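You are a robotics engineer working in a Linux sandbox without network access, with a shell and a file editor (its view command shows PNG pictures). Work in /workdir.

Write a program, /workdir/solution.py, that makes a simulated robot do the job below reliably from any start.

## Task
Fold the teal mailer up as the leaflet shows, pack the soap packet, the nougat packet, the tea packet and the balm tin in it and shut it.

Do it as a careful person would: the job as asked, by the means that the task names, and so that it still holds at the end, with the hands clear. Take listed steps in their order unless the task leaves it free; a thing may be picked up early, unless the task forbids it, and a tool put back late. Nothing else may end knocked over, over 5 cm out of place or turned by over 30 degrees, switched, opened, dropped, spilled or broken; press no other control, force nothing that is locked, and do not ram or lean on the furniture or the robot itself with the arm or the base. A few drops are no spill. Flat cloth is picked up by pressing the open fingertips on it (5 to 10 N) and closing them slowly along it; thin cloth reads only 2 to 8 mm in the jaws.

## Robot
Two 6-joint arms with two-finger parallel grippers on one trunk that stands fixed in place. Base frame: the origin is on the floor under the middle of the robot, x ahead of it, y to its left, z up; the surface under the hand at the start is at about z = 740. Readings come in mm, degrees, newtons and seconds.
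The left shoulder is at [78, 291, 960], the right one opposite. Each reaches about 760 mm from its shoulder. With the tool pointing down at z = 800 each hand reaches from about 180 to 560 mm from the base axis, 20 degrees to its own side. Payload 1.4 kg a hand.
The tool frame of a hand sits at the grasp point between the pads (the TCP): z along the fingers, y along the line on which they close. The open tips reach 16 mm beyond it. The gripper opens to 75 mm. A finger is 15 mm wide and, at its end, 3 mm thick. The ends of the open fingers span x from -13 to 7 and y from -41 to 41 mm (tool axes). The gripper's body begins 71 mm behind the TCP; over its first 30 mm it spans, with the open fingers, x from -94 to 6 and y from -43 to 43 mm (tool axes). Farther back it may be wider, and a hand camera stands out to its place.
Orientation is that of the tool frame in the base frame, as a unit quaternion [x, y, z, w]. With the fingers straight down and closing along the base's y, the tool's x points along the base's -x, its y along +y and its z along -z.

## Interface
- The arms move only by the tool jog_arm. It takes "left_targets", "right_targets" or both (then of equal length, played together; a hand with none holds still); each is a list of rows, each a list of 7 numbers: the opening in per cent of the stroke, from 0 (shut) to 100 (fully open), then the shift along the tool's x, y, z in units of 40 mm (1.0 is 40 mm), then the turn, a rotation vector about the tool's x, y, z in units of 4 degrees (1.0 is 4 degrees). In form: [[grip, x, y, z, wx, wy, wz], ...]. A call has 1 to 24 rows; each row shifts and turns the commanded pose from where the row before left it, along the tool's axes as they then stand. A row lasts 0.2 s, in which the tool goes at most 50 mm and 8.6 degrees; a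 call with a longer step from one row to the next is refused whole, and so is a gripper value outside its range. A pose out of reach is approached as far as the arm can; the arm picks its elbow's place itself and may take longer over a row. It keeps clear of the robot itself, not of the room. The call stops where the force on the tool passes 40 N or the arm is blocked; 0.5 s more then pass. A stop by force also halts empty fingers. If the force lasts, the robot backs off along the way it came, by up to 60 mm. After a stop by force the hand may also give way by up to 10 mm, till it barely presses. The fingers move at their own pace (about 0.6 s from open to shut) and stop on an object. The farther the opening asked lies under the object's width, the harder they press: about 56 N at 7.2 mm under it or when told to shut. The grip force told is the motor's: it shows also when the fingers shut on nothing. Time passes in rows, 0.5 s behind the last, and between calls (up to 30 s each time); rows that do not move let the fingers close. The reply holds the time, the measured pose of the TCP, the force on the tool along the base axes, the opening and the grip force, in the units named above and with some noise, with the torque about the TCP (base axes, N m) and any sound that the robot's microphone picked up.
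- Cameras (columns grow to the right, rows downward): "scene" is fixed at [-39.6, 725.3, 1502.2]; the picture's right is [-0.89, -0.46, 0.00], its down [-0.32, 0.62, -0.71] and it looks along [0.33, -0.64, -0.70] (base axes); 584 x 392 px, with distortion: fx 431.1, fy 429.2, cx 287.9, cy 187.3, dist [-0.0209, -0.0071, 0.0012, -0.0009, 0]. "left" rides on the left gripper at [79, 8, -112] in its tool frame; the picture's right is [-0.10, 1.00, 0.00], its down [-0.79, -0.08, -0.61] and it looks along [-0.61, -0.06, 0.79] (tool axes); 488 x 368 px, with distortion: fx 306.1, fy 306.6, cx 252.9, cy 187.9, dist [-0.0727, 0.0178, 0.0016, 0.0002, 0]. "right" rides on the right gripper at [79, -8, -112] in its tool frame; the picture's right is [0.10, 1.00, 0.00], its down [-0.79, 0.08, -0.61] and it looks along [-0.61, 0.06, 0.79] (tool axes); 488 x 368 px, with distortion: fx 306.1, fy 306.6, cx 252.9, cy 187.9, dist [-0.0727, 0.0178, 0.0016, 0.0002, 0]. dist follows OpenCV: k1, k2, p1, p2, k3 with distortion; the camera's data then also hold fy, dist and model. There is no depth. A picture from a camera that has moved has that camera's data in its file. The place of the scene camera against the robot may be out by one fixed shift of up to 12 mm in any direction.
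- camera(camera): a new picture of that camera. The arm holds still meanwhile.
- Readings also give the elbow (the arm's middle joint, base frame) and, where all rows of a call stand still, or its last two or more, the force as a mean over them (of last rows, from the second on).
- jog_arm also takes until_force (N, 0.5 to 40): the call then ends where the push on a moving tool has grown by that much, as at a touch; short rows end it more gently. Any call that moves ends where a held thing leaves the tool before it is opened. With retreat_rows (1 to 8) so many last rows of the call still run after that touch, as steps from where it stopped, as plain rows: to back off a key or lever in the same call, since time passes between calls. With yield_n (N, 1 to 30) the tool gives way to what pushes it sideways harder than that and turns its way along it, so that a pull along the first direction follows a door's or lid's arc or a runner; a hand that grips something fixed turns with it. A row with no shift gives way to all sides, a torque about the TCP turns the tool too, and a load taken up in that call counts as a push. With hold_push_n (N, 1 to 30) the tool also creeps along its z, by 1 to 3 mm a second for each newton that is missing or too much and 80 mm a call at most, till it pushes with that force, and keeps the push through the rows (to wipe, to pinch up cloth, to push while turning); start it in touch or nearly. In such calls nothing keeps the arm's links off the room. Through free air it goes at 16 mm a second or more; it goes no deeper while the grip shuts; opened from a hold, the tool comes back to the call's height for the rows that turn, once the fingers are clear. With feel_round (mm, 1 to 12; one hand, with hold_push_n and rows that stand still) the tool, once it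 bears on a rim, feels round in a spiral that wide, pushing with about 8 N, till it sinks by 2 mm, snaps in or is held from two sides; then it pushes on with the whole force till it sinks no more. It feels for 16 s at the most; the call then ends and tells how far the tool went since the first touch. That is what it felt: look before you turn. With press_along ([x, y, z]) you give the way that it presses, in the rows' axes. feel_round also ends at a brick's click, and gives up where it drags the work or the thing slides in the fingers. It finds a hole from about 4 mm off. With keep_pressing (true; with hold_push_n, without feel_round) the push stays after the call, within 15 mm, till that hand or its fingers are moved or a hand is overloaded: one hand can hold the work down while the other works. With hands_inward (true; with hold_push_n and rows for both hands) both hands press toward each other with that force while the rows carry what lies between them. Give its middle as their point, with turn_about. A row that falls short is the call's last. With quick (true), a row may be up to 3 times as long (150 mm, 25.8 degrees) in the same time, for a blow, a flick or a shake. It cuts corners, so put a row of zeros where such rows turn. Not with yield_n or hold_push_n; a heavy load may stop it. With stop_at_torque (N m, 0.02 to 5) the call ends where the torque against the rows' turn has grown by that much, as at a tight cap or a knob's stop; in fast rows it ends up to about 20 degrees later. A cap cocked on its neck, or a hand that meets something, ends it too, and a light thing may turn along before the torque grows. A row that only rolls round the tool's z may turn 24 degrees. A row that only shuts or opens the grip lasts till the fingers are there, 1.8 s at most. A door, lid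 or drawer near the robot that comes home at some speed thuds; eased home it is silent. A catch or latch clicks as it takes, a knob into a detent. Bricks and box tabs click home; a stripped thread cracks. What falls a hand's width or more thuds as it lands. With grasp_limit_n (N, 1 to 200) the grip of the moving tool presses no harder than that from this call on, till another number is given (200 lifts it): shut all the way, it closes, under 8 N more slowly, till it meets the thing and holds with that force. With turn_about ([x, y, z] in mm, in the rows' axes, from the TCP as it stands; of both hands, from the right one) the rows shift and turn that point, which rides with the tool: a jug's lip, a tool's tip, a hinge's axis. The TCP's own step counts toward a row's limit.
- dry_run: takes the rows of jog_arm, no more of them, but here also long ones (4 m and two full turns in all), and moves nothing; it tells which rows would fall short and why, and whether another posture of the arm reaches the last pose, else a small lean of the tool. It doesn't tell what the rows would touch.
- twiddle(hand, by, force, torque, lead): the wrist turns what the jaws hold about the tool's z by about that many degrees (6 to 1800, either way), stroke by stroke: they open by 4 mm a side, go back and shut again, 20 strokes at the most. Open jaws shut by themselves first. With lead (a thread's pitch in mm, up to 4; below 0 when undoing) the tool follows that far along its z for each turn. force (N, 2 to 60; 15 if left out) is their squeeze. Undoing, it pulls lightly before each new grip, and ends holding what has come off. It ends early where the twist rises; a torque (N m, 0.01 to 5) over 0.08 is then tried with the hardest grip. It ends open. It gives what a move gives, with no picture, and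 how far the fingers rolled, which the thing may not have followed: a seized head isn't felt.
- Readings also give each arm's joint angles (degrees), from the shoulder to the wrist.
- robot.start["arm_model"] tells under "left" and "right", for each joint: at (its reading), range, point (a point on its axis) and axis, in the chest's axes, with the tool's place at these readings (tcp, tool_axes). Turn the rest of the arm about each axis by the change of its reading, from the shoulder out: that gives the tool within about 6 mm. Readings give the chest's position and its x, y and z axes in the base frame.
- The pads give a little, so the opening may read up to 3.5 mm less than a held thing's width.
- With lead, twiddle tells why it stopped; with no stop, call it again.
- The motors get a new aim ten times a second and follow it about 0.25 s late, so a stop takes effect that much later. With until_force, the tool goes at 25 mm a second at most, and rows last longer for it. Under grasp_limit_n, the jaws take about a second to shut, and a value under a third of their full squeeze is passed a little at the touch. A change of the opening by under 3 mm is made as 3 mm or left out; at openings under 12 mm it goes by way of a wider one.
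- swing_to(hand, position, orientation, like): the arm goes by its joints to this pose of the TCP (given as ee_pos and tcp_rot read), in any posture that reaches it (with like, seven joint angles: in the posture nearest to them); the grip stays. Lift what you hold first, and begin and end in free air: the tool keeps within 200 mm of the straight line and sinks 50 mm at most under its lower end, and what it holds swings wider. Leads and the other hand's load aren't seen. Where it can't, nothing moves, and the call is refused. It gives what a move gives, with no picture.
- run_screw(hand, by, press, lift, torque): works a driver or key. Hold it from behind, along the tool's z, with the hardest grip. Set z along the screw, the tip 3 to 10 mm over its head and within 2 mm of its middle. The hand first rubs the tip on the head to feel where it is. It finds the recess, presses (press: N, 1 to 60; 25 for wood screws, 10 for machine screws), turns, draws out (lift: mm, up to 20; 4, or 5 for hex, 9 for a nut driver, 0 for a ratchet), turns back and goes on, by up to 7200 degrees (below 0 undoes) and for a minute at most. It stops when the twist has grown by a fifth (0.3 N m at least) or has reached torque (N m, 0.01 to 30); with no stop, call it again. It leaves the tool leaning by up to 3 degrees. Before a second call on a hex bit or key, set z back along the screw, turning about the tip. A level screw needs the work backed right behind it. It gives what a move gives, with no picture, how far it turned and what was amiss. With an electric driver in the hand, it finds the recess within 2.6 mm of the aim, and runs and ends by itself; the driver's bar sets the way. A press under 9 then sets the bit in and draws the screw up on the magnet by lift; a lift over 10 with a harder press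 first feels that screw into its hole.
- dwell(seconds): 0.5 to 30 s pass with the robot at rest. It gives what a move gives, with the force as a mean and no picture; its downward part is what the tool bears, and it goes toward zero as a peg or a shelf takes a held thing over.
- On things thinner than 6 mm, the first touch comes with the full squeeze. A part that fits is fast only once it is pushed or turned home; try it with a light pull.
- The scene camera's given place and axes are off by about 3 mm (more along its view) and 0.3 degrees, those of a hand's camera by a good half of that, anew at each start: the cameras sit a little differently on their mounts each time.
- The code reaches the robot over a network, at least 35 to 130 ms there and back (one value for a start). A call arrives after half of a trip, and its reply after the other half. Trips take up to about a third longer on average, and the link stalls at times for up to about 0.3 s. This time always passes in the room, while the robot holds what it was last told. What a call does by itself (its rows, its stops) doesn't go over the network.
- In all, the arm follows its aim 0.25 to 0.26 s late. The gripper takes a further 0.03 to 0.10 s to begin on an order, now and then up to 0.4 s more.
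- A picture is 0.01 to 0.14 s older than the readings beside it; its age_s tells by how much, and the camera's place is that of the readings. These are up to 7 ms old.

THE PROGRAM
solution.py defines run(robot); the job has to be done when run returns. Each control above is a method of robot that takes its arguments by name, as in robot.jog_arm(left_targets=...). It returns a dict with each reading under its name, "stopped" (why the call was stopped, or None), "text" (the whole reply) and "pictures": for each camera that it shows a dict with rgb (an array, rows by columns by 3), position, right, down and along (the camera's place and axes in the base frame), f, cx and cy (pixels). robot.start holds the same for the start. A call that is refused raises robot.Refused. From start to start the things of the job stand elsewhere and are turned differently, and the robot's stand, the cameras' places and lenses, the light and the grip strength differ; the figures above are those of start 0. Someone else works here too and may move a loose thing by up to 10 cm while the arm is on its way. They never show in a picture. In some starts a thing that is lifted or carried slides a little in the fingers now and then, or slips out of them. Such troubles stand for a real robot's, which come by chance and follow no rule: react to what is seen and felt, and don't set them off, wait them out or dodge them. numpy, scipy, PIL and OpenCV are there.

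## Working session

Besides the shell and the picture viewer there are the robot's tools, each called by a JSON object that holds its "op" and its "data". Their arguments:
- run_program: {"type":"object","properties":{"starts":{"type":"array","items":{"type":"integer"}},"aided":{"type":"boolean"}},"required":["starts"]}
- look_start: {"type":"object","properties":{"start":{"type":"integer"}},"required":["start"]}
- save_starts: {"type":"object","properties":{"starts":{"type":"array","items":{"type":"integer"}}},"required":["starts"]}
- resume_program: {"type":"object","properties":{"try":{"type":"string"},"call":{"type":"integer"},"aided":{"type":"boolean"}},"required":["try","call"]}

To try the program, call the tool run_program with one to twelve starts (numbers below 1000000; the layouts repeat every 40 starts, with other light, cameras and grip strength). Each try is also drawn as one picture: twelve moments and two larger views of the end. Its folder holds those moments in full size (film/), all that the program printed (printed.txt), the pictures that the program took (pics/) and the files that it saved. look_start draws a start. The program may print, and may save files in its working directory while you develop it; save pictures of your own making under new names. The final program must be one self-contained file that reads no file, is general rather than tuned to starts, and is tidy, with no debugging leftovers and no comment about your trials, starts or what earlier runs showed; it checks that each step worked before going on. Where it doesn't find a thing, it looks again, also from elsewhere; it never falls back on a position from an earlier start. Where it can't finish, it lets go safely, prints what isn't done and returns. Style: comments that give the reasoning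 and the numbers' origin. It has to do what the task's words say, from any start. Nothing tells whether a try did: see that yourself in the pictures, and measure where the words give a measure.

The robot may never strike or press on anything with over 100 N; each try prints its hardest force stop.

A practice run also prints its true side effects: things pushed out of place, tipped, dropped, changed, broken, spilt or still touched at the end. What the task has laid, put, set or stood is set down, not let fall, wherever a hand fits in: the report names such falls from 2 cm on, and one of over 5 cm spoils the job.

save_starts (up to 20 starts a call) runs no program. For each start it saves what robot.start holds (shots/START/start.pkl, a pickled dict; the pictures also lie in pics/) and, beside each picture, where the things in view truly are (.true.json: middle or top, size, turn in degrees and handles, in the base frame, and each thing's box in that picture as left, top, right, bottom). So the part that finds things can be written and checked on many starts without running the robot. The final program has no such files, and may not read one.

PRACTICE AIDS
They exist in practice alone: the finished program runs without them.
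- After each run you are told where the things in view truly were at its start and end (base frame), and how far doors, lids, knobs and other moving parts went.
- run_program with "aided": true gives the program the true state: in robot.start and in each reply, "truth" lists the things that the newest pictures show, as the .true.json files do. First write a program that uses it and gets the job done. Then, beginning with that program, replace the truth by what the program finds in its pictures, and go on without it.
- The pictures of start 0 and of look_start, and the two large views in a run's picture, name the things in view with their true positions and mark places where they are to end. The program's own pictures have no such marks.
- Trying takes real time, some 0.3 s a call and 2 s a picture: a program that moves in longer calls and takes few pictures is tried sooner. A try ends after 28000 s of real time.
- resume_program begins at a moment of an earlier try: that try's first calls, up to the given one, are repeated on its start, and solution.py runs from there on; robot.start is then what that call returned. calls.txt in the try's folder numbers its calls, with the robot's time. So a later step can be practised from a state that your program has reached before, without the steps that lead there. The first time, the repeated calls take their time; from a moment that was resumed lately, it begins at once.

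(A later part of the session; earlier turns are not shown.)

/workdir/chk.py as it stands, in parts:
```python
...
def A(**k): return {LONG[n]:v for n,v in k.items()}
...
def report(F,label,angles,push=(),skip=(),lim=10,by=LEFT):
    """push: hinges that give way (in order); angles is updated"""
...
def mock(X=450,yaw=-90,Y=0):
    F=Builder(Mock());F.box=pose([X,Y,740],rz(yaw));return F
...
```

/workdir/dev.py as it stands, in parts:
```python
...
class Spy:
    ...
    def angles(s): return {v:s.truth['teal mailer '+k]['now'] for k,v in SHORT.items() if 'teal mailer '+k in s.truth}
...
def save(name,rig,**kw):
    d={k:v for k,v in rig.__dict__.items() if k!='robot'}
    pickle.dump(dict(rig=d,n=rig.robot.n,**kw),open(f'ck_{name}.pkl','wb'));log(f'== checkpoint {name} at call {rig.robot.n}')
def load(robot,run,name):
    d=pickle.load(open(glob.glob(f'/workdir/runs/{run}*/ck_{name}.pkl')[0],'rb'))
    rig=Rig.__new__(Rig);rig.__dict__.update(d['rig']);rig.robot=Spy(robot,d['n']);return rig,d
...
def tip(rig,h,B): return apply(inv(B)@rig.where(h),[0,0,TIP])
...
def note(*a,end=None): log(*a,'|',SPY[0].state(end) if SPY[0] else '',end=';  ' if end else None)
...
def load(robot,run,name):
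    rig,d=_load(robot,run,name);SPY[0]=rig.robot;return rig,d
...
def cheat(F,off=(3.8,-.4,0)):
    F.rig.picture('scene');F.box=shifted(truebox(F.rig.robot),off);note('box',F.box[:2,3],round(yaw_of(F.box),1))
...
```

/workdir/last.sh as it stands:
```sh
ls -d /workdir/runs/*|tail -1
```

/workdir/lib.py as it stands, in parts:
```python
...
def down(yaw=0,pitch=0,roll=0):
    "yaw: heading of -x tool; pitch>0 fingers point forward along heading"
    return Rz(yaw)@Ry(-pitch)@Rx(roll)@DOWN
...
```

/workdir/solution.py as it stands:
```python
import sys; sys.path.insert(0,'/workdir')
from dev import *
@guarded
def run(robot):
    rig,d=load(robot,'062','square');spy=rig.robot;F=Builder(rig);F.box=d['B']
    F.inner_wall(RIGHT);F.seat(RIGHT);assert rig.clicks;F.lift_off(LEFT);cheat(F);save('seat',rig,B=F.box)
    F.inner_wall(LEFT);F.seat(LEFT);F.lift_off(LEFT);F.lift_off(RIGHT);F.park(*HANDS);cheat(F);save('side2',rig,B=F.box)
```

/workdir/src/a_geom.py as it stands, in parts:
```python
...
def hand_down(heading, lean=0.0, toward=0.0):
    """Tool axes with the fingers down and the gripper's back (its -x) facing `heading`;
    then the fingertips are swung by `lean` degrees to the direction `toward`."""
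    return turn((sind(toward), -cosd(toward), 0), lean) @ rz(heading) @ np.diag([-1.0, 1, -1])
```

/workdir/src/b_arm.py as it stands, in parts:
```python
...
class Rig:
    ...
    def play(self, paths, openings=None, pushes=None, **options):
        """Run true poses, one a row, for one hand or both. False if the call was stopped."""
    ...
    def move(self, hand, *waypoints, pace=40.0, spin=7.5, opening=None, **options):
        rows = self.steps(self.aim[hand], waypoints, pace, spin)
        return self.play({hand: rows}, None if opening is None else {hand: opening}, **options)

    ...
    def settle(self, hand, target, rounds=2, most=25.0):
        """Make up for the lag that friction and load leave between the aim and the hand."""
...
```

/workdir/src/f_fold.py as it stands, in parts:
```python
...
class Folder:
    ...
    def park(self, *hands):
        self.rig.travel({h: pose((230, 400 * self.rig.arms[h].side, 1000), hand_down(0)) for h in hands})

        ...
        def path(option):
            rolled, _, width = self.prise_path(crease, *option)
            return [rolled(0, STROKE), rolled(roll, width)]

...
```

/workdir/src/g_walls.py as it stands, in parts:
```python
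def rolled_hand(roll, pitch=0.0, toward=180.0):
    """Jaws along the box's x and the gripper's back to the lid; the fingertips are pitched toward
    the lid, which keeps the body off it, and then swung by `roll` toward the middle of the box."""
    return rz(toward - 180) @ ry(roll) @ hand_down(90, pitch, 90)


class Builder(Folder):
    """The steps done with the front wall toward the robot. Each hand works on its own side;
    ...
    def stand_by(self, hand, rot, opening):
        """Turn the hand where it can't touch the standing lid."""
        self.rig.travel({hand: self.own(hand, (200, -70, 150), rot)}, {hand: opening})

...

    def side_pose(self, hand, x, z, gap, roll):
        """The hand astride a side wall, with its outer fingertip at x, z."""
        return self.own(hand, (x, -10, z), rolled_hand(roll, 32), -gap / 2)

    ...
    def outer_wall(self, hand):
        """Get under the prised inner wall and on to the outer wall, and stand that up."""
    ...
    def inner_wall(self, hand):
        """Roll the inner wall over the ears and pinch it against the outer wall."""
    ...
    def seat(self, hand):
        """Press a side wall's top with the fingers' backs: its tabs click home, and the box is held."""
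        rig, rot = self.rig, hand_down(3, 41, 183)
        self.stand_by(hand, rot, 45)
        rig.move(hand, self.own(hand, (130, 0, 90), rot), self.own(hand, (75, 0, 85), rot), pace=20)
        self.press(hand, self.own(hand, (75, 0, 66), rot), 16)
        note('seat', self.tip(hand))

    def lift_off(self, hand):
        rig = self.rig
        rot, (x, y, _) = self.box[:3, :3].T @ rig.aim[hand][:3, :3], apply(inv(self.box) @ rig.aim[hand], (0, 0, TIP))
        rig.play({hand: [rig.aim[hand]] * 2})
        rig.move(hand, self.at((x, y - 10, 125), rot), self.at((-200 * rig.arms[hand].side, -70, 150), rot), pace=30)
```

```bash
cd /workdir && cat chk.py && cat t3.py && cat runs/025_start8/solution.py && cat runs/051_start8/solution.py && cat runs/062_start8/solution.py && cat runs/062_start8/log.txt; ls runs/063_start8 runs/063_start8/pics | head -50
```

```text
from dev import *
LONG={'F':'front','B':'back','lid':'lid','T':'tuck','lfe':'left front ear','rfe':'right front ear','lbe':'left back ear','rbe':'right back ear','lo':'left outer','lt':'left top','li':'left inner','ro':'right outer','rt':'right top','ri':'right inner','lw':'left wing','rw':'right wing'}
SH={v:k for k,v in LONG.items()};SH['floor']='floor'
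def A(**k): return {LONG[n]:v for n,v in k.items()}
def boxpts(x0,x1,y0,y1,z0,z1,d=6):
    g=[np.linspace(a,b,max(2,int(abs(b-a)/d)+1)) for a,b in((x0,x1),(y0,y1),(z0,z1))]
    P=np.stack(np.meshgrid(*g,indexing='ij'),-1);m=np.zeros(P.shape[:3],bool);m[[0,-1]]=1;m[:,[0,-1]]=1;m[:,:,[0,-1]]=1
    return P[m]
def cyl(a,b,r,d=7):
    a=np.array(a,float);b=np.array(b,float);u=unit(b-a);v=unit(np.cross(u,[.3,.5,.8]));w=np.cross(u,v)
    t=np.linspace(0,1,int(np.linalg.norm(b-a)/d)+2);an=np.linspace(0,6.283,int(6.283*r/d)+3)
    return (a+t[:,None,None]*(b-a)+r*(np.cos(an)[:,None]*v+np.sin(an)[:,None]*w)).reshape(-1,3)
_c={}
def cloud(gap):
    gap=round(gap)
    if gap in _c: return _c[gap]
    out={}
    for s,n in((1,'+'),(-1,'-')):
        t=[];f=[]
        for h in np.arange(0,87,3.):
            x0=-8-min(h,78)*(86/78);th=3+min(h,78)*25/78
            p=boxpts(x0,7,gap/2,gap/2+th,16-h,16-h,3);p=p[(np.isclose(p[:,0],x0))|(np.isclose(p[:,0],7))|np.isclose(p[:,1],gap/2)|np.isclose(p[:,1],gap/2+th)]
            (t if h<12 else f).append(np.unique(p,axis=0)*[1,s,1])
        out['tip'+n]=np.vstack(t);out['fin'+n]=np.vstack(f)
    out['rail']=boxpts(-94,6,-45,45,-101,-71);out['motor']=cyl((-44,0,-101),(-44,0,-190),34)
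    out['cam']=np.vstack([cyl((-10,0,-130),(75,0,-122),7),boxpts(72,100,-22,22,-135,-105)])
    _c[gap]=out;return out
def polydist(P,poly):
    a=poly;b=np.roll(poly,-1,0);e=b-a;d=P[:,None,:2]-a
    t=np.clip((d*e).sum(-1)/(e*e).sum(-1),0,1);dist=np.linalg.norm(d-t[...,None]*e,axis=-1).min(1)
    cr=((a[:,1]>P[:,None,1])!=(b[:,1]>P[:,None,1]))&(d[...,0]<d[...,1]*e[:,0]/(e[:,1]+1e-12));dist[cr.sum(1)%2==1]=0
    return np.hypot(dist,np.maximum(np.abs(P[:,2]-1.5)-1.5,0))
ARMS=offline(8)
def handpts(hand,T,gap,B,q=None):
    """T in box frame"""
    out={k:apply(T,v) for k,v in cloud(gap).items()}
    if q is not None:
        _,P,_=ARMS[hand].chain(q);P=apply(inv(B),P)
        out['wrist']=np.vstack([cyl(P[3],P[4],36,10),cyl(P[4],P[5],34,10)]);out['fore']=cyl(P[2],P[3],36,14)
    return out
def near(pts,angles,lim=12,skip=()):
    ps=panel_poses(angles);res={}
    for n,(par,at,inw,poly) in PANELS.items():
        if SH[n] in skip: continue
        Ti=inv(ps[n]);lo=poly.min(0)-lim;hi=poly.max(0)+lim
        for k,p in pts.items():
            l=apply(Ti,p);l=l[(np.abs(l[:,2]-1.5)<lim+1.5)&(l[:,:2]>lo).all(1)&(l[:,:2]<hi).all(1)]
            if len(l):
                d=polydist(l,poly).min()
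                if d<lim: res[SH[n]+':'+k]=int(d)
    for k,p in pts.items():
        if not k.startswith(('tip','fin')) and p[:,2].min()<lim: res['table:'+k]=int(p[:,2].min())
    return res
from scipy.spatial import cKDTree
def hh(a,b):
    return int(cKDTree(np.vstack(list(a.values()))).query(np.vstack(list(b.values())),distance_upper_bound=60)[0].clip(0,60).min())
class FakeRig(Rig):
    def __init__(s): s.arms=ARMS
FR=FakeRig()
def tp(p,R,jaw=0): return pose(np.asarray(p,float)-R@(0,jaw,TIP),R)
def check(hand,T,gap,angles,B,otherq=None,lim=12,skip=('floor',),q0=None):
    q=ARMS[hand].posture(B@T) if q0 is None else q0
    ok=q is not None and FR.trace(hand,[B@T],q)
    if ok: q=ok[1][0]
    r=near(handpts(hand,T,gap,B,q),angles,lim,skip)
    s=('m%d'%ARMS[hand].margin(q) if ok else 'UNREACH' if q is None else 'PLATE/LIM')
    if otherq is not None and q is not None:
        qs=(q,otherq) if hand==LEFT else (otherq,q);s+=' arm%s'%(clearance(ARMS,qs,(gap,0) if hand==LEFT else (0,gap)),)
    return q,s+' '+' '.join(f'{k}={v}' for k,v in r.items())
def draw(scenes,out='v/a.png',sc=1.0):
    rows=[]
    for hands,angles in scenes:
        ims=[]
        for ax in([[1,0,0],[0,-1,0]],[[1,0,0],[0,0,-1]],[[0,1,0],[0,0,-1]]):
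            W,H=int(520*sc),int(320*sc);im=np.full((H,W,3),255,np.uint8);ax=np.array(ax,float);o=np.array([W/2,H/2 if ax[1,1] else H-15])
            f=lambda p:(p@ax.T*sc+o).astype(np.int32)
            for pts,c in zip(hands,[(200,60,60),(60,60,200)]):
                for p in pts.values():
                    u=f(p);u=u[(u>=0).all(1)&(u<[W,H]).all(1)];im[u[:,1],u[:,0]]=c
            ps=panel_poses(angles)
            for n,(_,_,_,poly) in PANELS.items(): cv2.polylines(im,[f(apply(ps[n],np.c_[poly,0*poly[:,0]+1.5]))],True,(0,120,0),1)
            cv2.rectangle(im,(0,0),(W-1,H-1),(180,180,180));ims.append(im)
        rows.append(np.hstack(ims))
    cv2.imwrite(out,np.vstack(rows))
class Dummy:
    def __getattr__(s,n): return lambda **k:None
class Mock(Rig):
    """follows true poses exactly and records them"""
    def __init__(s):
        s.arms=ARMS;s.robot=Dummy();s.opening={h:75 for h in HANDS};s.rec=[]
        s.aim={h:pose((230,400*ARMS[h].side,1000),hand_down(0)) for h in HANDS};s.q={h:ARMS[h].posture(s.aim[h]) for h in HANDS};s.qc=dict(s.q)
    def joints(s,h): return s.q[h]
    def where(s,h): return s.aim[h]
    def force(s,h): return np.zeros(3)
    def gap(s,h): return 9
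    reading={"left_grasp_force":9,"right_grasp_force":9}
    def play(s,paths,openings=None,pushes=None,**o):
        n=max(len(p) for p in paths.values());pl={}
        for h,p in paths.items():
            p=list(p)+[p[-1]]*(n-len(p));t=s.trace(h,p,pushes=(pushes or {}).get(h))
            if t is None:
                k=next(i for i in range(1,n+1) if s.trace(h,p[:i],pushes=(pushes or {}).get(h)) is None)
                raise Trouble(f'{h} cant reach row {k}/{n} {apply(p[k-1],(0,0,16))} {ARMS[h].posture(p[k-1])}')
            g=list(np.atleast_1d((openings or {}).get(h,s.opening[h])));pl[h]=p,s.trace(h,p)[1],g+[g[-1]]*(n-len(g)),t[1]
        for i in range(n):
            for h,(p,q,g,qc) in pl.items(): s.aim[h],s.q[h],s.opening[h],s.qc[h]=p[i],q[i],g[i],qc[i]
            s.rec.append((list(pl),dict(s.aim),dict(s.q),dict(s.opening),dict(s.qc)))
        return True
def report(F,label,angles,push=(),skip=(),lim=10,by=LEFT):
    """push: hinges that give way (in order); angles is updated"""
    rig=F.rig;worst={};mm=99;ac=(999,);B=F.box;last=None;ang=dict(angles);snap=[]
    kids=lambda n:[n]+[k for c,v in PANELS.items() if v[0]==n for k in kids(c)]
    for i,(hs,aim,q,op,qc) in enumerate(rig.rec):
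        pts={h:handpts(h,inv(B)@aim[h],op[h],B,q[h]) for h in HANDS if h in hs or push}
        for n in push:
            for _ in range(60):
                if not near({k:v for k,v in pts[by].items() if k[:3] in('tip','fin')},ang,.8,[v for k,v in SH.items() if k not in kids(LONG[n])]): break
                ang[LONG[n]]=ang.get(LONG[n],0)+1
        sk=['floor',*skip]
        if len(pts)==2:
            d=hh(*pts.values())
            if d<worst.get('hands',(25,))[0]: worst['hands']=(d,i)
        for h in pts:
            for k,v in near(pts[h],ang,lim,sk).items():
                if h==by and k.split(':')[1][:3] in('tip','fin') and any(LONG.get(k.split(':')[0]) in kids(LONG[n]) for n in push): continue
                k=h[0].upper()+'.'+k.rstrip('+-')
                if v<worst.get(k,(99,))[0]: worst[k]=(v,i)
        mm=min(mm,*[ARMS[h].margin(qc[h]) for h in hs]);ac=min(ac,clearance(ARMS,(qc[LEFT],qc[RIGHT]),(op[LEFT],op[RIGHT]))+(i,))
        snap.append(([pts[h] for h in pts],dict(ang)))
    print(f'{label}: n={len(rig.rec)} m={mm:.0f} arm={ac}',*[f'{n}->{ang.get(LONG[n])}' for n in push],*[f'{k}={v[0]}@{v[1]}' for k,v in worst.items()])
    rig.rec=[];return snap
def mock(X=450,yaw=-90,Y=0):
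    F=Builder(Mock());F.box=pose([X,Y,740],rz(yaw));return F
import dev;dev.note=lambda *a,**k:None
from chk import *
F=mock(438);a=A(B=75,F=75,T=10,lbe=74,lfe=80,rbe=74,rfe=80,li=21,ri=21,ro=38,lo=38)
F.pin_upright(RIGHT);F.outer_wall(LEFT);F.rig.rec=[]
F.square(LEFT);F.lift_off(RIGHT);s=report(F,'sq',a,push=['T'])
import sys; sys.path.insert(0,'/workdir')
from dev import *
@guarded
def run(robot):
    rig=fresh(robot);spy=rig.robot;F=Folder(rig);F.park(*HANDS)
    rig.picture('scene');B=spy.box();S=[];c=apply(B,[0,55,0])
    for h in HANDS:
        sg=rig.arms[h].side
        for x,y,z,hd,ln,tw in [(300,120,930,-30,-10,-30),(330,0,860,-100,0,0),(400,60,840,20,10,0),(330,60,830,-70,25,-90),(260,0,850,-40,15,90),(420,-40,870,-50,20,-40)]:
            T=pose([x+np.clip(c[0]-388,-20,30),y*sg+.7*c[1],z],hand_down(hd*sg,ln,tw*sg))
            if rig.ease(h,[T])<0: log('skip');continue
            rig.travel({h:T});rig.grip(h,75)
            v=rig.picture(h);f=fit_camera(v,inv(B)@v.place)
            log(h,None if f is None else len(f[1][0]))
            if f: S.append((v,*f))
        F.park(h)
    B2,e=calibrate(rig,S,B);log(e,B2[:3,3],yaw_of(B2),np.load('/workdir/truepose.npy')[8]*[1,1,57.296])
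    rig.picture('scene');save('cal',rig,B=B2)
    F.box=B2;F.raise_back(LEFT);rig.picture('scene');save('back',rig,B=B2)
import sys; sys.path.insert(0,'/workdir')
from dev import *
@guarded
def run(robot):
    rig,d=load(robot,'036','turned');spy=rig.robot;rig.carrying=False;F=Builder(rig);F.box=d['B'];cheat(F)
    for h in HANDS:
        for i in range(3):
            if F.prise_side(h): break
        F.park(h);cheat(F)
    save('prised',rig,B=F.box)
    F.front_wall(LEFT);F.stand_by(LEFT,rolled_hand(52,0,160),0);cheat(F);save('front',rig,B=F.box)
    F.pin(RIGHT);F.ear(LEFT,1);F.ear(LEFT,-1);F.stand_by(LEFT,rolled_hand(52,0,160),0);F.unpin(RIGHT);cheat(F)
    F.stand_by(RIGHT,rolled_hand(52,0,160),0);F.pin(LEFT);F.ear(RIGHT,1);F.ear(RIGHT,-1);save('ears',rig,B=F.box)
    F.outer_wall(RIGHT);F.unpin(LEFT);F.square(LEFT);F.inner_wall(RIGHT);F.seat(RIGHT);F.lift_off(LEFT);cheat(F);save('seat',rig,B=F.box)
    F.outer_wall(LEFT);F.inner_wall(LEFT);F.seat(LEFT);F.lift_off(LEFT);F.lift_off(RIGHT);F.park(*HANDS);cheat(F);save('side2',rig,B=F.box)
import sys; sys.path.insert(0,'/workdir')
from dev import *
@guarded
def run(robot):
    rig,d=load(robot,'051','ears');spy=rig.robot;F=Builder(rig);F.box=d['B']
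    F.outer_wall(RIGHT);F.unpin(LEFT);F.stand_by(LEFT,rolled_hand(54,32),0);F.pin_upright(RIGHT);F.outer_wall(LEFT);save('outer',rig,B=F.box)
    F.square(LEFT);F.lift_off(RIGHT);cheat(F);save('square',rig,B=F.box);assert F.tip(LEFT)[2]>35
    F.inner_wall(RIGHT);F.seat(RIGHT);assert rig.clicks;F.lift_off(LEFT);cheat(F);save('seat',rig,B=F.box)
    F.inner_wall(LEFT);F.seat(LEFT);F.lift_off(LEFT);F.lift_off(RIGHT);F.park(*HANDS);cheat(F);save('side2',rig,B=F.box)
    [234.  14.   0.  54.] [234. -12.  16.] 0.0 | #210 F=74 B=76 lfe=79 rfe=80 lbe=74 ri=20 x=437 yaw=-90
    [206.   5.   0.  54.] [212.  -3.  11.] 0.0 | #211 
    [ 82.9 102.4   0.   54. ] [ 88.  -9. 102.] 0.0 | #213 B=74 rfe=86 rbe=86 ro=79 rt=8 ri=36
    [190.  70.   0.  54.] [190. -10.  73.] 0.0 | #214 rfe=80 rbe=73 ro=37 rt=1 ri=22
pin [13.3 -6.2  2. ] [-1.1  0.5 19.2] | #220 
    [234.  14.   0.  54.] [-234.  -11.   15.] 0.0 | #222 li=19
    [206.   5.   0.  54.] [-209.   -6.    8.] 0.0 | #223 
    [ 82.9 102.4   0.   54. ] [-87.  -9. 102.] 0.0 | #225 lfe=86 lbe=86 lo=81 lt=8 li=34
    [190.  70.   0.  54.] [-192.  -10.   73.] 0.0 | #226 lfe=79 lbe=74 lo=38 lt=1 li=21
== checkpoint outer at call 226
rails [-89.5  -0.2  55.3] | #229 F=76 lo=16
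square [-93.    1.1  48.4] [ 1.1  2.4 15.6] | #230 F=86 B=84 lfe=78 lbe=70 rbe=76 lo=14 li=20
box [440.5   0.5] -90.1 | #233 
== checkpoint square at call 233
    [200.  45.  27.  54.] [200. -10.  47.] 26.9 | #235 ro=33
    [112.  55.  27.  54.] [115. -11.  53.] 26.9 | #236 rfe=89 rbe=89 ro=88
top | #245 ro=90 rt=70 ri=42
   #246 stopped: stopped in row 8 (right hand): the held thing left the tool; the commanded pose is now the measured one
   restated left 435.0 [ 1.  -0.2 15.4] None | #247 F=88 B=83 lfe=76 rfe=85 rbe=81 lo=20 ro=52 rt=50 ri=22 x=443 y=43 yaw=-92
   restated right 435.8 [ 0.1 -0.8 -1.2] None | #248 lo=17
set [115.6 -60.7   6.1] | #249 rfe=84 lo=16 lt=-0 ro=36 rt=46 x=440
    [101.  38.  42.   0.] [88.  6. 62.] 44.1 | #251 F=90 B=76 lfe=78 rfe=90 rbe=100 lo=14 ro=90 rt=68 ri=24 x=449 y=47 yaw=-87
    [101.  20.  36.   0.] [81.  6. 61.] 36.7 | #252 
    [101.  18.  20.   0.] [65. 15. 61.] 19.9 | #253 lfe=80 rbe=97 ro=89 rt=70 x=454 y=50 yaw=-85
pinched 0 0.0 [54.7 16.7 63.7] | #254 rbe=86 ro=80 rt=75 ri=19
    [101.5  30.   13.    0. ] [64. 18. 63.] 13.3 | #255 ro=76 rt=73 ri=27
again 0.0 | #256 rfe=85 rbe=73 ro=31 rt=84 ri=30
light 0.0 | #257 
slid [113.1 -21.9   2.4] 0.0 | #258 rfe=80 ro=0 rt=77 x=449 yaw=-87
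    [101.5  30.   13.    0. ] [123. -18.  21.] 12.9 | #260 lo=17 ro=17 rt=68 ri=25
again 0.0 | #261 lo=19 ro=20 rt=63
light 0.0 | #262 
slid [112.3 -22.6   2.4] 0.0 | #263 lfe=81 ro=1 rt=78 ri=31
    [101.5  30.   13.    0. ] [120. -17.  22.] 12.9 | #265 lfe=84 lo=23 ro=19 rt=64 ri=25 y=54
again 0.0 | #266 ro=21 rt=61
light 0.0 | #267 rfe=82
slid [111.4 -26.4   2. ] 0.0 | #268 rfe=80 ro=11 rt=70 ri=29
off | #271 B=78 lfe=87 rfe=86 ro=38 rt=49 ri=22 x=452 y=60 yaw=-84
seat [81.8  0.5 56.5] | #274 rfe=80 ro=-0 ri=42
Traceback (most recent call last):
  File "/workdir/dev.py", line 73, in run
    try: f(robot)
         ~^^^^^^^
  File "solution.py", line 8, in run
    F.inner_wall(RIGHT);F.seat(RIGHT);assert rig.clicks;F.lift_off(LEFT);cheat(F);save('seat',rig,B=F.box)
                                             ^^^^^^^^^^
AssertionError

wall 176
runs/063_start8:
calls.txt
ck_seat.pkl
ck_side2.pkl
film
film.png
log.txt
pics
printed.txt
solution.py

runs/063_start8/pics:
277_scene.json
277_scene.png
307_scene.json
307_scene.png
351_scene.json
351_scene.png
```

```bash
cd /workdir && cat > solution.py <<'EOF'
import sys; sys.path.insert(0,'/workdir')
from dev import *
@guarded
def run(robot):
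    rig,d=load(robot,'063','seat');spy=rig.robot;F=Builder(rig);F.box=d['B']
    F.outer_wall(LEFT);cheat(F);save('outer',rig,B=F.box)
    c=rig.clicks
    F.inner_wall(LEFT);F.seat(LEFT);F.lift_off(LEFT);F.lift_off(RIGHT);F.park(*HANDS);cheat(F);save('side2',rig,B=F.box)
EOF
python -c "
import cv2
a=cv2.imread('runs/063_start8/pics/307_scene.png');cv2.imwrite('v/a.png',cv2.resize(a,None,fx=2,fy=2,interpolation=cv2.INTER_CUBIC))"
```

```text
(no output)
```

{"op": "resume_program", "data": {"try": "063_start8", "call": 262, "aided": true}}

```text
start 8: the program ran to its end; ended at 546 s after 48 calls; force stops 0; side effects: none; picture: runs/064_start8/film.png
truly, at the start (base frame, mm): teal mailer middle [376.0, -87.0, 741.0], turned -10.0 degrees; soap packet middle [225.0, 265.0, 751.0], turned -72.0 degrees; teal mailer inside top [376.0, -83.0, 743.0], turned -10.0 degrees; nougat packet middle [215.0, 170.0, 750.0], turned 69.0 degrees; tea packet middle [242.0, -246.0, 751.0], turned 179.0 degrees; balm tin middle [375.0, -298.0, 751.0], turned 119.0 degrees; teal mailer left lid wing middle [299.0, 100.0, 741.0], turned to 0.0 degrees (shut 90.0, open 0.0); teal mailer lid middle [405.0, 80.0, 741.0], turned to -0.0 degrees (shut 90.0, open 0.0); teal mailer left back ear middle [273.0, 17.0, 741.0], turned to 0.0 degrees (shut 90.0, open 0.0); teal mailer tuck flap middle [419.0, 159.0, 741.0], turned to -0.0 degrees (shut 90.0, open 0.0); teal mailer back wall middle [391.0, -2.0, 741.0], turned to -0.0 degrees (shut 90.0, open 0.0); teal mailer left outer wall middle [250.0, -64.0, 741.0], turned to -0.0 degrees (shut 90.0, open 0.0); teal mailer left front ear middle [243.0, -148.0, 741.0], turned to -0.0 degrees (shut 90.0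, open 0.0); teal mailer left wall top middle [218.0, -59.0, 741.0], turned to 0.0 degrees (shut 90.0, open 0.0); teal mailer front wall middle [361.0, -171.0, 741.0], turned to 0.0 degrees (shut 90.0, open 0.0); teal mailer left inner wall middle [187.0, -53.0, 741.0], turned to 0.0 degrees (shut 90.0, open 0.0)
truly, at the end (base frame, mm): teal mailer middle [444.0, -46.0, 741.0], turned -91.0 degrees; soap packet middle [225.0, 265.0, 751.0], turned -72.0 degrees; teal mailer inside top [448.0, -46.0, 743.0], turned -91.0 degrees; nougat packet middle [215.0, 170.0, 750.0], turned 69.0 degrees; tea packet middle [242.0, -246.0, 751.0], turned 179.0 degrees; balm tin middle [381.0, -283.0, 751.0], turned 118.0 degrees; teal mailer right wall top middle [443.0, -141.0, 799.0], turned to 93.3 degrees (shut 90.0, open 0.0); teal mailer right lid wing middle [505.0, -155.0, 855.0], turned to 0.0 degrees (shut 90.0, open 0.0); teal mailer right outer wall middle [443.0, -145.0, 771.0], turned to 89.5 degrees (shut 90.0, open 0.0); teal mailer right inner wall middle [443.0, -138.0, 771.0], turned to 86.0 degrees (shut 90.0, open 0.0); teal mailer left inner wall middle [446.0, 123.0, 783.0], turned to 40.8 degrees (shut 90.0, open 0.0); teal mailer left wall top middle [446.0, 112.0, 754.0], turned to 21.3 degrees (shut 90.0, open 0.0); teal mailer front wall middle [386.0, -46.0, 770.0], turned to 87.9 degrees (shut 90.0, open 0.0)
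truly, parts that move: teal mailer left lid wing turns from 90 (shut) to 0 (open) degrees: 0 at the start, 0 to 0.1 on the way, 0.1 at the end; teal mailer lid turns from 90 (shut) to 0 (open) degrees: -0 at the start, -0.8 to -0 on the way, -0.7 at the end; teal mailer left back ear turns from 90 (shut) to 0 (open) degrees: 0 at the start, 0 to 70 on the way, 70 at the end; teal mailer tuck flap turns from 90 (shut) to 0 (open) degrees: -0 at the start, -0 to 10.6 on the way, 10.6 at the end; teal mailer back wall turns from 90 (shut) to 0 (open) degrees: -0 at the start, -0 to 87.6 on the way, 87.6 at the end; teal mailer left outer wall turns from 90 (shut) to 0 (open) degrees: -0 at the start, -0 to 18 on the way, 7.5 at the end; teal mailer left front ear turns from 90 (shut) to 0 (open) degrees: -0 at the start, -0 to 77.5 on the way, 73.7 at the end; teal mailer left wall top turns from 90 (shut) to 0 (open) degrees: 0 at the start, -0.9 to 67.6 on the way, 21.3 at the end
```

```bash
cd /workdir && cat $(sh last.sh)/log.txt
```

```text
    [234.  14.   0.  54.] [-235.  -12.   14.] 0.0 | #264 F=88 B=86 rfe=90 rbe=90 li=18 ro=90 rt=86 ri=94 x=434 y=-3 yaw=-91
    [206.   5.   0.  54.] [-207.   -9.    7.] 0.0 | #265 lo=14
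    [ 82.9 102.4   0.   54. ] [-87. -11. 102.] 0.0 | #267 lfe=73 lbe=65 lo=16 li=29 rt=93 ri=88
    [190.  70.   0.  54.] [-190.  -10.   72.] 0.0 | #268 
box [438.1  -3.5] -91.4 | #269 
== checkpoint outer at call 269
    [200.  45.  27.  54.] [-201.  -10.   48.] 26.9 | #271 li=26
    [112.  55.  27.  54.] [-151.    6.   43.] 28.1 | #272 lt=12 li=58 rt=94 ri=85 x=441 y=-12 yaw=-93
top | #277 lbe=67 lo=18 lt=14 y=-22
   #278 stopped: stopped in row 7 (left hand): the held thing left the tool; the commanded pose is now the measured one
   restated right 492.5 [-1.5 -4.3 19. ] None | #279 lt=6 li=48 x=444 y=-46 yaw=-91
   restated left 493.3 [ 2.8 -1.2 -1.5] None | #280 
    [101.  40.  27.   0.] [-115.  -19.   30.] 26.5 | #281 lt=11 li=64
    [101.  28.  27.   0.] [-115.  -19.   22.] 26.9 | #282 
    [101.  17.  27.   0.] [-115.  -18.   16.] 26.9 | #283 lo=16
pinched 0 2.7 [-109.9  -16.7   15.6] | #284 lo=9 lt=68 li=18
    [101.5  30.   13.    0. ] [-113.  -15.   23.] 12.5 | #285 lo=15 lt=39 li=39
again 2.3 | #286 lbe=68 lt=51 li=29
light 3.1 | #287 
slid [-113.5  -16.5    6.3] 3.5 | #288 lo=-0 lt=47 li=50
    [101.5  30.   13.    0. ] [-113.  -16.   22.] 12.5 | #290 lo=16 lt=37 li=42
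again 2.3 | #291 lt=51 li=28
light 3.1 | #292 
slid [-113.4  -17.7    6.7] 3.5 | #293 lo=-0 lt=48 li=48
    [101.5  30.   13.    0. ] [-114.  -15.   22.] 12.9 | #295 lo=16 lt=36 li=42
again 2.7 | #296 lt=56 li=23
light 3.5 | #297 lbe=70 lt=51 li=29
slid [-113.3  -16.6    6.4] 3.9 | #298 lo=-0 li=46
off | #301 lo=16 lt=34 li=42
seat [-88.6   1.6  49.5] | #304 lo=-0 lt=0 li=79
box [447.5 -46.5] -90.5 | #310 lt=21 li=41
== checkpoint side2 at call 310
wall 146
```

```bash
cd /workdir && python - <<'EOF'
s=open('src/g_walls.py').read()
s=s.replace('''    def side_pose(self, hand''','''    def free_outer(self, hand):
        """Push both ears in: once the long walls stand, ears that gape hold the outer wall down."""
        rot = hand_down(178, 36, 178)
        self.stand_by(hand, rot, 34)
        self.rig.move(hand, self.own(hand, (140, 0, 115), rot), self.own(hand, (138, 0, 44), rot), pace=20)
        self.rig.move(hand, self.own(hand, (80, 0, 44), rot), self.own(hand, (78, 0, 44), rot), pace=6)
        note('ears in', self.tip(hand))
        self.rig.move(hand, self.own(hand, (85, 0, 75), rot), self.own(hand, (100, -20, 140), rot), pace=15)
        note('off')

    def side_pose(self, hand''')
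open('src/g_walls.py','w').write(s)
EOF
cat > t4.py <<'EOF'
from chk import *
F=mock(438);a=A(B=86,F=88,T=10,lbe=64,lfe=73,rbe=90,rfe=90,li=20,ri=90,ro=90,rt=90,lo=14)
F.seat(RIGHT);F.rig.rec=[]
F.free_outer(LEFT);s=report(F,'fo',a,push=['lbe','lfe'])
a=A(B=86,F=88,T=10,lbe=85,lfe=85,rbe=90,rfe=90,li=20,ri=90,ro=90,rt=90,lo=35)
F.free_outer(LEFT);s=report(F,'fo',a,push=['lbe','lfe'])
EOF
python t4.py
cat > solution.py <<'EOF'
import sys; sys.path.insert(0,'/workdir')
from dev import *
@guarded
def run(robot):
    rig,d=load(robot,'063','seat');spy=rig.robot;F=Builder(rig);F.box=d['B']
    F.free_outer(LEFT);F.stand_by(LEFT,rolled_hand(54,32),27);cheat(F);save('outer',rig,B=F.box)
    assert spy.angles()['lo']>25
    F.inner_wall(LEFT);F.seat(LEFT);F.lift_off(LEFT);F.lift_off(RIGHT);F.park(*HANDS);cheat(F);save('side2',rig,B=F.box)
EOF
```

```text
fo: n=43 m=9 arm=(114, 'g-', 'cam', 34) lbe->123 lfe->123 R.rfe:tip=5@0 R.rfe:fin=6@0 R.rbe:tip=4@0 R.rbe:fin=4@0 R.ro:tip=1@0 R.ro:fin=1@0 R.rt:tip=0@0 R.rt:fin=0@0 R.ri:tip=1@0 R.ri:fin=4@0 R.rw:fin=9@0
fo: n=32 m=37 arm=(114, 'g-', 'cam', 23) lbe->123 lfe->123 R.rfe:tip=5@0 R.rfe:fin=6@0 R.rbe:tip=4@0 R.rbe:fin=4@0 R.ro:tip=1@0 R.ro:fin=1@0 R.rt:tip=0@0 R.rt:fin=0@0 R.ri:tip=1@0 R.ri:fin=4@0 R.rw:fin=9@0 L.lo:tip=3@12 L.lt:tip=3@12 L.lt:fin=9@12 L.li:tip=4@12 L.li:fin=3@12
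```

{"op": "resume_program", "data": {"try": "063_start8", "call": 262, "aided": true}}

```text
start 8: the program ran to its end; ended at 481 s after 7 calls; force stops 0; side effects: welcome mailer right roll is still touched; picture: runs/065_start8/film.png
truly, at the start (base frame, mm): teal mailer middle [376.0, -87.0, 741.0], turned -10.0 degrees; soap packet middle [225.0, 265.0, 751.0], turned -72.0 degrees; teal mailer inside top [376.0, -83.0, 743.0], turned -10.0 degrees; nougat packet middle [215.0, 170.0, 750.0], turned 69.0 degrees; tea packet middle [242.0, -246.0, 751.0], turned 179.0 degrees; balm tin middle [375.0, -298.0, 751.0], turned 119.0 degrees; teal mailer left lid wing middle [299.0, 100.0, 741.0], turned to 0.0 degrees (shut 90.0, open 0.0); teal mailer lid middle [405.0, 80.0, 741.0], turned to -0.0 degrees (shut 90.0, open 0.0); teal mailer left back ear middle [273.0, 17.0, 741.0], turned to 0.0 degrees (shut 90.0, open 0.0); teal mailer tuck flap middle [419.0, 159.0, 741.0], turned to -0.0 degrees (shut 90.0, open 0.0); teal mailer back wall middle [391.0, -2.0, 741.0], turned to -0.0 degrees (shut 90.0, open 0.0); teal mailer left outer wall middle [250.0, -64.0, 741.0], turned to -0.0 degrees (shut 90.0, open 0.0); teal mailer left front ear middle [243.0, -148.0, 741.0], turned to -0.0 degrees (shut 90.0, open 0.0); teal mailer left wall top middle [218.0, -59.0, 741.0], turned to 0.0 degrees (shut 90.0, open 0.0); teal mailer front wall middle [361.0, -171.0, 741.0], turned to 0.0 degrees (shut 90.0, open 0.0); teal mailer left inner wall middle [187.0, -53.0, 741.0], turned to 0.0 degrees (shut 90.0, open 0.0)
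truly, at the end (base frame, mm): teal mailer middle [434.0, -3.0, 741.0], turned -91.0 degrees; soap packet middle [225.0, 265.0, 751.0], turned -72.0 degrees; teal mailer inside top [438.0, -3.0, 743.0], turned -91.0 degrees; nougat packet middle [215.0, 170.0, 750.0], turned 69.0 degrees; tea packet middle [242.0, -246.0, 751.0], turned 179.0 degrees; teal mailer right wall top middle [432.0, -98.0, 800.0], turned to 86.9 degrees (shut 90.0, open 0.0); teal mailer right inner wall middle [432.0, -95.0, 771.0], turned to 93.5 degrees (shut 90.0, open 0.0); teal mailer right outer wall middle [432.0, -101.0, 771.0], turned to 89.6 degrees (shut 90.0, open 0.0); teal mailer right back ear middle [465.0, -99.0, 770.0], turned to 89.5 degrees (shut 90.0, open 0.0); teal mailer right front ear middle [399.0, -97.0, 770.0], turned to 89.5 degrees (shut 90.0, open 0.0); teal mailer right lid wing middle [493.0, -112.0, 855.0], turned to 0.0 degrees (shut 90.0, open 0.0); teal mailer back wall middle [492.0, -4.0, 771.0], turned to 87.7 degrees (shut 90.0, open 0.0); teal mailer front wall middle [377.0, -1.0, 770.0], turned to 88.1 degrees (shut 90.0, open 0.0); teal mailer lid middle [496.0, -4.0, 854.0], turned to -0.7 degrees (shut 90.0, open 0.0); teal mailer left inner wall middle [439.0, 176.0, 788.0], turned to 18.4 degrees (shut 90.0, open 0.0); teal mailer tuck flap middle [496.0, -4.0, 934.0], turned to 10.5 degrees (shut 90.0, open 0.0)
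truly, parts that move: teal mailer left lid wing turns from 90 (shut) to 0 (open) degrees: 0 at the start, 0 to 0.1 on the way, 0.1 at the end; teal mailer lid turns from 90 (shut) to 0 (open) degrees: -0 at the start, -0.7 to -0 on the way, -0.7 at the end; teal mailer left back ear turns from 90 (shut) to 0 (open) degrees: 0 at the start, 0 to 103.4 on the way, 103.4 at the end; teal mailer tuck flap turns from 90 (shut) to 0 (open) degrees: -0 at the start, -0 to 10.5 on the way, 10.5 at the end; teal mailer back wall turns from 90 (shut) to 0 (open) degrees: -0 at the start, -0 to 87.7 on the way, 87.7 at the end; teal mailer left outer wall turns from 90 (shut) to 0 (open) degrees: -0 at the start, -0 to 24.4 on the way, 24.4 at the end; teal mailer left front ear turns from 90 (shut) to 0 (open) degrees: -0 at the start, -0 to 109.8 on the way, 79.5 at the end; teal mailer left wall top turns from 90 (shut) to 0 (open) degrees: 0 at the start, -0.2 to 0 on the way, -0.2 at the end
```

```bash
cd /workdir && cat $(sh last.sh)/log.txt
```

```text
ears in [-82.5  -1.8  47.7] | #266 lfe=110 rfe=90 lbe=103 rbe=90 lo=24 li=18 ro=90 rt=87 ri=94 x=434 y=-3 yaw=-91
off | #267 F=88 B=88 lfe=80
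box [438.1  -3.1] -91.4 | #269 T=10
== checkpoint outer at call 269
Traceback (most recent call last):
  File "/workdir/dev.py", line 73, in run
    try: f(robot)
         ~^^^^^^^
  File "solution.py", line 7, in run
    assert spy.angles()['lo']>25
           ~~~~~~~~~~~~^^^^^^
KeyError: 'lo'

wall 26
```

```bash
cd /workdir && python - <<'EOF'
s=open('src/g_walls.py').read()
a=s.index('    def free_outer');b=s.index('    def side_pose')
s=s[:a]+'''    def free_outer(self, hand):
        """Bend both ears far in: once the long walls stand, ears that gape hold the outer wall down."""
        rig, rot = self.rig, hand_down(178, 36, 178)
        self.stand_by(hand, rot, 34)
        rig.move(hand, self.own(hand, (140, 0, 115), rot), self.own(hand, (138, 0, 44), rot), pace=20)
        inside = self.own(hand, (48, 0, 33), rot)
        rig.move(hand, self.own(hand, (105, 0, 36), rot), inside, pace=6)
        rig.settle(hand, inside, most=10)
        note('ears in', self.tip(hand))
        rig.play({hand: [rig.aim[hand]] * 16}, {hand: [42, 50, 58, 66]})
        note('spread', self.tip(hand))
        rig.move(hand, self.own(hand, (55, 0, 80), rot), self.own(hand, (100, -20, 140), rot), pace=10)
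        note('off')

'''+s[b:]
open('src/g_walls.py','w').write(s)
EOF
python t4.py
cat > solution.py <<'EOF'
import sys; sys.path.insert(0,'/workdir')
from dev import *
@guarded
def run(robot):
    rig,d=load(robot,'063','seat');spy=rig.robot;F=Builder(rig);F.box=d['B']
    F.free_outer(LEFT);F.stand_by(LEFT,rolled_hand(54,32),27);cheat(F);save('free',rig,B=F.box)
    F.outer_wall(LEFT);save('outer',rig,B=F.box)
    assert spy.seen['lo']>25
    F.inner_wall(LEFT);F.seat(LEFT);F.lift_off(LEFT);F.lift_off(RIGHT);F.park(*HANDS);cheat(F);save('side2',rig,B=F.box)
EOF
```

```text
fo: n=69 m=9 arm=(84, 'g-', 'cam', 39) lbe->159 lfe->161 R.rfe:tip=5@0 R.rfe:fin=6@0 R.rbe:tip=4@0 R.rbe:fin=4@0 R.ro:tip=1@0 R.ro:fin=1@0 R.rt:tip=0@0 R.rt:fin=0@0 R.ri:tip=1@0 R.ri:fin=4@0 R.rw:fin=9@0 L.T:wrist=6@39 L.lid:fin=2@43 L.lw:fin=2@43 L.F:fin=7@43 L.T:fin=1@60
fo: n=58 m=37 arm=(84, 'g-', 'cam', 28) lbe->159 lfe->161 R.rfe:tip=5@0 R.rfe:fin=6@0 R.rbe:tip=4@0 R.rbe:fin=4@0 R.ro:tip=1@0 R.ro:fin=1@0 R.rt:tip=0@0 R.rt:fin=0@0 R.ri:tip=1@0 R.ri:fin=4@0 R.rw:fin=9@0 L.lo:tip=3@12 L.lt:tip=3@12 L.lt:fin=9@12 L.li:tip=4@12 L.li:fin=3@12 L.li:cam=0@28 L.T:wrist=6@28 L.lid:fin=2@32 L.lw:fin=2@32 L.F:fin=7@32 L.T:fin=1@49
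```

{"op": "resume_program", "data": {"try": "063_start8", "call": 262, "aided": true}}

```text
start 8: the program ran to its end; ended at 555 s after 48 calls; force stops 0; side effects: none; picture: runs/066_start8/film.png
truly, at the start (base frame, mm): teal mailer middle [376.0, -87.0, 741.0], turned -10.0 degrees; soap packet middle [225.0, 265.0, 751.0], turned -72.0 degrees; teal mailer inside top [376.0, -83.0, 743.0], turned -10.0 degrees; nougat packet middle [215.0, 170.0, 750.0], turned 69.0 degrees; tea packet middle [242.0, -246.0, 751.0], turned 179.0 degrees; balm tin middle [375.0, -298.0, 751.0], turned 119.0 degrees; teal mailer left lid wing middle [299.0, 100.0, 741.0], turned to 0.0 degrees (shut 90.0, open 0.0); teal mailer lid middle [405.0, 80.0, 741.0], turned to -0.0 degrees (shut 90.0, open 0.0); teal mailer left back ear middle [273.0, 17.0, 741.0], turned to 0.0 degrees (shut 90.0, open 0.0); teal mailer tuck flap middle [419.0, 159.0, 741.0], turned to -0.0 degrees (shut 90.0, open 0.0); teal mailer back wall middle [391.0, -2.0, 741.0], turned to -0.0 degrees (shut 90.0, open 0.0); teal mailer left outer wall middle [250.0, -64.0, 741.0], turned to -0.0 degrees (shut 90.0, open 0.0); teal mailer left front ear middle [243.0, -148.0, 741.0], turned to -0.0 degrees (shut 90.0, open 0.0); teal mailer left wall top middle [218.0, -59.0, 741.0], turned to 0.0 degrees (shut 90.0, open 0.0); teal mailer front wall middle [361.0, -171.0, 741.0], turned to 0.0 degrees (shut 90.0, open 0.0); teal mailer left inner wall middle [187.0, -53.0, 741.0], turned to 0.0 degrees (shut 90.0, open 0.0)
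truly, at the end (base frame, mm): teal mailer middle [434.0, -3.0, 741.0], turned -91.0 degrees; soap packet middle [225.0, 265.0, 751.0], turned -72.0 degrees; teal mailer inside top [438.0, -3.0, 743.0], turned -91.0 degrees; nougat packet middle [215.0, 170.0, 750.0], turned 69.0 degrees; tea packet middle [242.0, -246.0, 751.0], turned 179.0 degrees; balm tin middle [381.0, -283.0, 751.0], turned 118.0 degrees; teal mailer right lid wing middle [489.0, -112.0, 855.0], turned to 0.0 degrees (shut 90.0, open 0.0); teal mailer right wall top middle [432.0, -98.0, 799.0], turned to 93.7 degrees (shut 90.0, open 0.0); teal mailer left wall top middle [436.0, 93.0, 800.0], turned to 84.2 degrees (shut 90.0, open 0.0); teal mailer left front ear middle [404.0, 93.0, 769.0], turned to 89.5 degrees (shut 90.0, open 0.0); teal mailer left lid wing middle [494.0, 104.0, 855.0], turned to -0.4 degrees (shut 90.0, open 0.0); teal mailer right outer wall middle [432.0, -101.0, 771.0], turned to 89.5 degrees (shut 90.0, open 0.0); teal mailer right inner wall middle [432.0, -94.0, 771.0], turned to 85.6 degrees (shut 90.0, open 0.0); teal mailer left outer wall middle [436.0, 96.0, 771.0], turned to 89.5 degrees (shut 90.0, open 0.0); teal mailer left inner wall middle [436.0, 89.0, 772.0], turned to 95.1 degrees (shut 90.0, open 0.0)
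truly, parts that move: teal mailer left lid wing turns from 90 (shut) to 0 (open) degrees: 0 at the start, -0.4 to 0.1 on the way, -0.4 at the end; teal mailer lid turns from 90 (shut) to 0 (open) degrees: -0 at the start, -0.9 to -0 on the way, 0 at the end; teal mailer left back ear turns from 90 (shut) to 0 (open) degrees: 0 at the start, 0 to 162.9 on the way, 89.5 at the end; teal mailer tuck flap turns from 90 (shut) to 0 (open) degrees: -0 at the start, -0 to 14.1 on the way, 14.1 at the end; teal mailer back wall turns from 90 (shut) to 0 (open) degrees: -0 at the start, -0 to 89.4 on the way, 89.4 at the end; teal mailer left outer wall turns from 90 (shut) to 0 (open) degrees: -0 at the start, -0 to 90.5 on the way, 89.5 at the end; teal mailer left front ear turns from 90 (shut) to 0 (open) degrees: -0 at the start, -0 to 152.1 on the way, 89.5 at the end; teal mailer left wall top turns from 90 (shut) to 0 (open) degrees: 0 at the start, -0.2 to 98.3 on the way, 84.2 at the end
```

```bash
cd /workdir && cat $(sh last.sh)/log.txt
```

```text
ears in [-47.3   4.5  36.1] | #268 F=88 B=89 lfe=132 rfe=90 lbe=144 rbe=90 lo=24 ro=90 rt=90 ri=90 x=434 y=-3 yaw=-91 tilt=2
spread [-41.9   6.2  37.8] | #269 lfe=152 lbe=163
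off | #270 lfe=89 li=18 rt=92 ri=88 tilt=0
box [439.2  -3.3] -92.0 | #272 T=14
== checkpoint free at call 272
    [234.  14.   0.  54.] [-235.  -12.   15.] 0.0 | #274 
    [206.   5.   0.  54.] [-207.   -9.    8.] 0.0 | #275 
    [ 82.9 102.4   0.   54. ] [-86. -10. 102.] 0.0 | #277 lo=86 lt=5 li=28
    [190.  70.   0.  54.] [-189.  -11.   71.] 0.0 | #278 lo=41 lt=1 li=22
== checkpoint outer at call 278
    [200.  45.  27.  54.] [-200.   -8.   47.] 26.9 | #280 
    [112.  55.  27.  54.] [-116.   -9.   53.] 26.9 | #281 lbe=94 lo=88
top | #290 lo=90 lt=76 li=39
    [101.  40.  27.   0.] [-99.  -8.  42.] 26.9 | #291 lbe=92 lt=98
    [101.  28.  27.   0.] [-99.  -7.  31.] 27.3 | #292 li=50
    [101.  17.  27.   0.] [-99.  -5.  22.] 27.3 | #293 lbe=90 li=57
pinched 0 8.6 [-92.4  -5.   23. ] | #294 lt=69 li=111 rt=94 ri=86
    [101.5  30.   13.    0. ] [-97.  -5.  26.] 13.3 | #295 lt=72 li=102
again 8.6 | #296 lt=69 li=111
light 9.4 | #297 
   #298 heard: click, click
slid [-94.6  -7.7  15.9] 9.4 | #298 lt=80 li=101
off | #301 
seat [-80.2  -2.   56.9] | #304 lt=84 li=95
box [437.8  -3.1] -91.1 | #310 
== checkpoint side2 at call 310
wall 125
```

```bash
cd /workdir && ls runs/066_start8/pics runs/066_start8/film && python -c "
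import cv2,glob
f=sorted(glob.glob('runs/066_start8/pics/*scene.png'))[-1]
a=cv2.imread(f);cv2.imwrite('v/a.png',cv2.resize(a[20:300,60:420],None,fx=3,fy=3,interpolation=cv2.INTER_CUBIC))"
```

```text
runs/066_start8/film:
00_462s.png
01_462s.png
02_462s.png
03_489s.png
04_489s.png
05_489s.png
06_515s.png
07_515s.png
08_542s.png
09_555s.png
10_555s.png
11_555s.png

runs/066_start8/pics:
310_scene.json
310_scene.png
321_scene.json
321_scene.png
361_scene.json
361_scene.png
```

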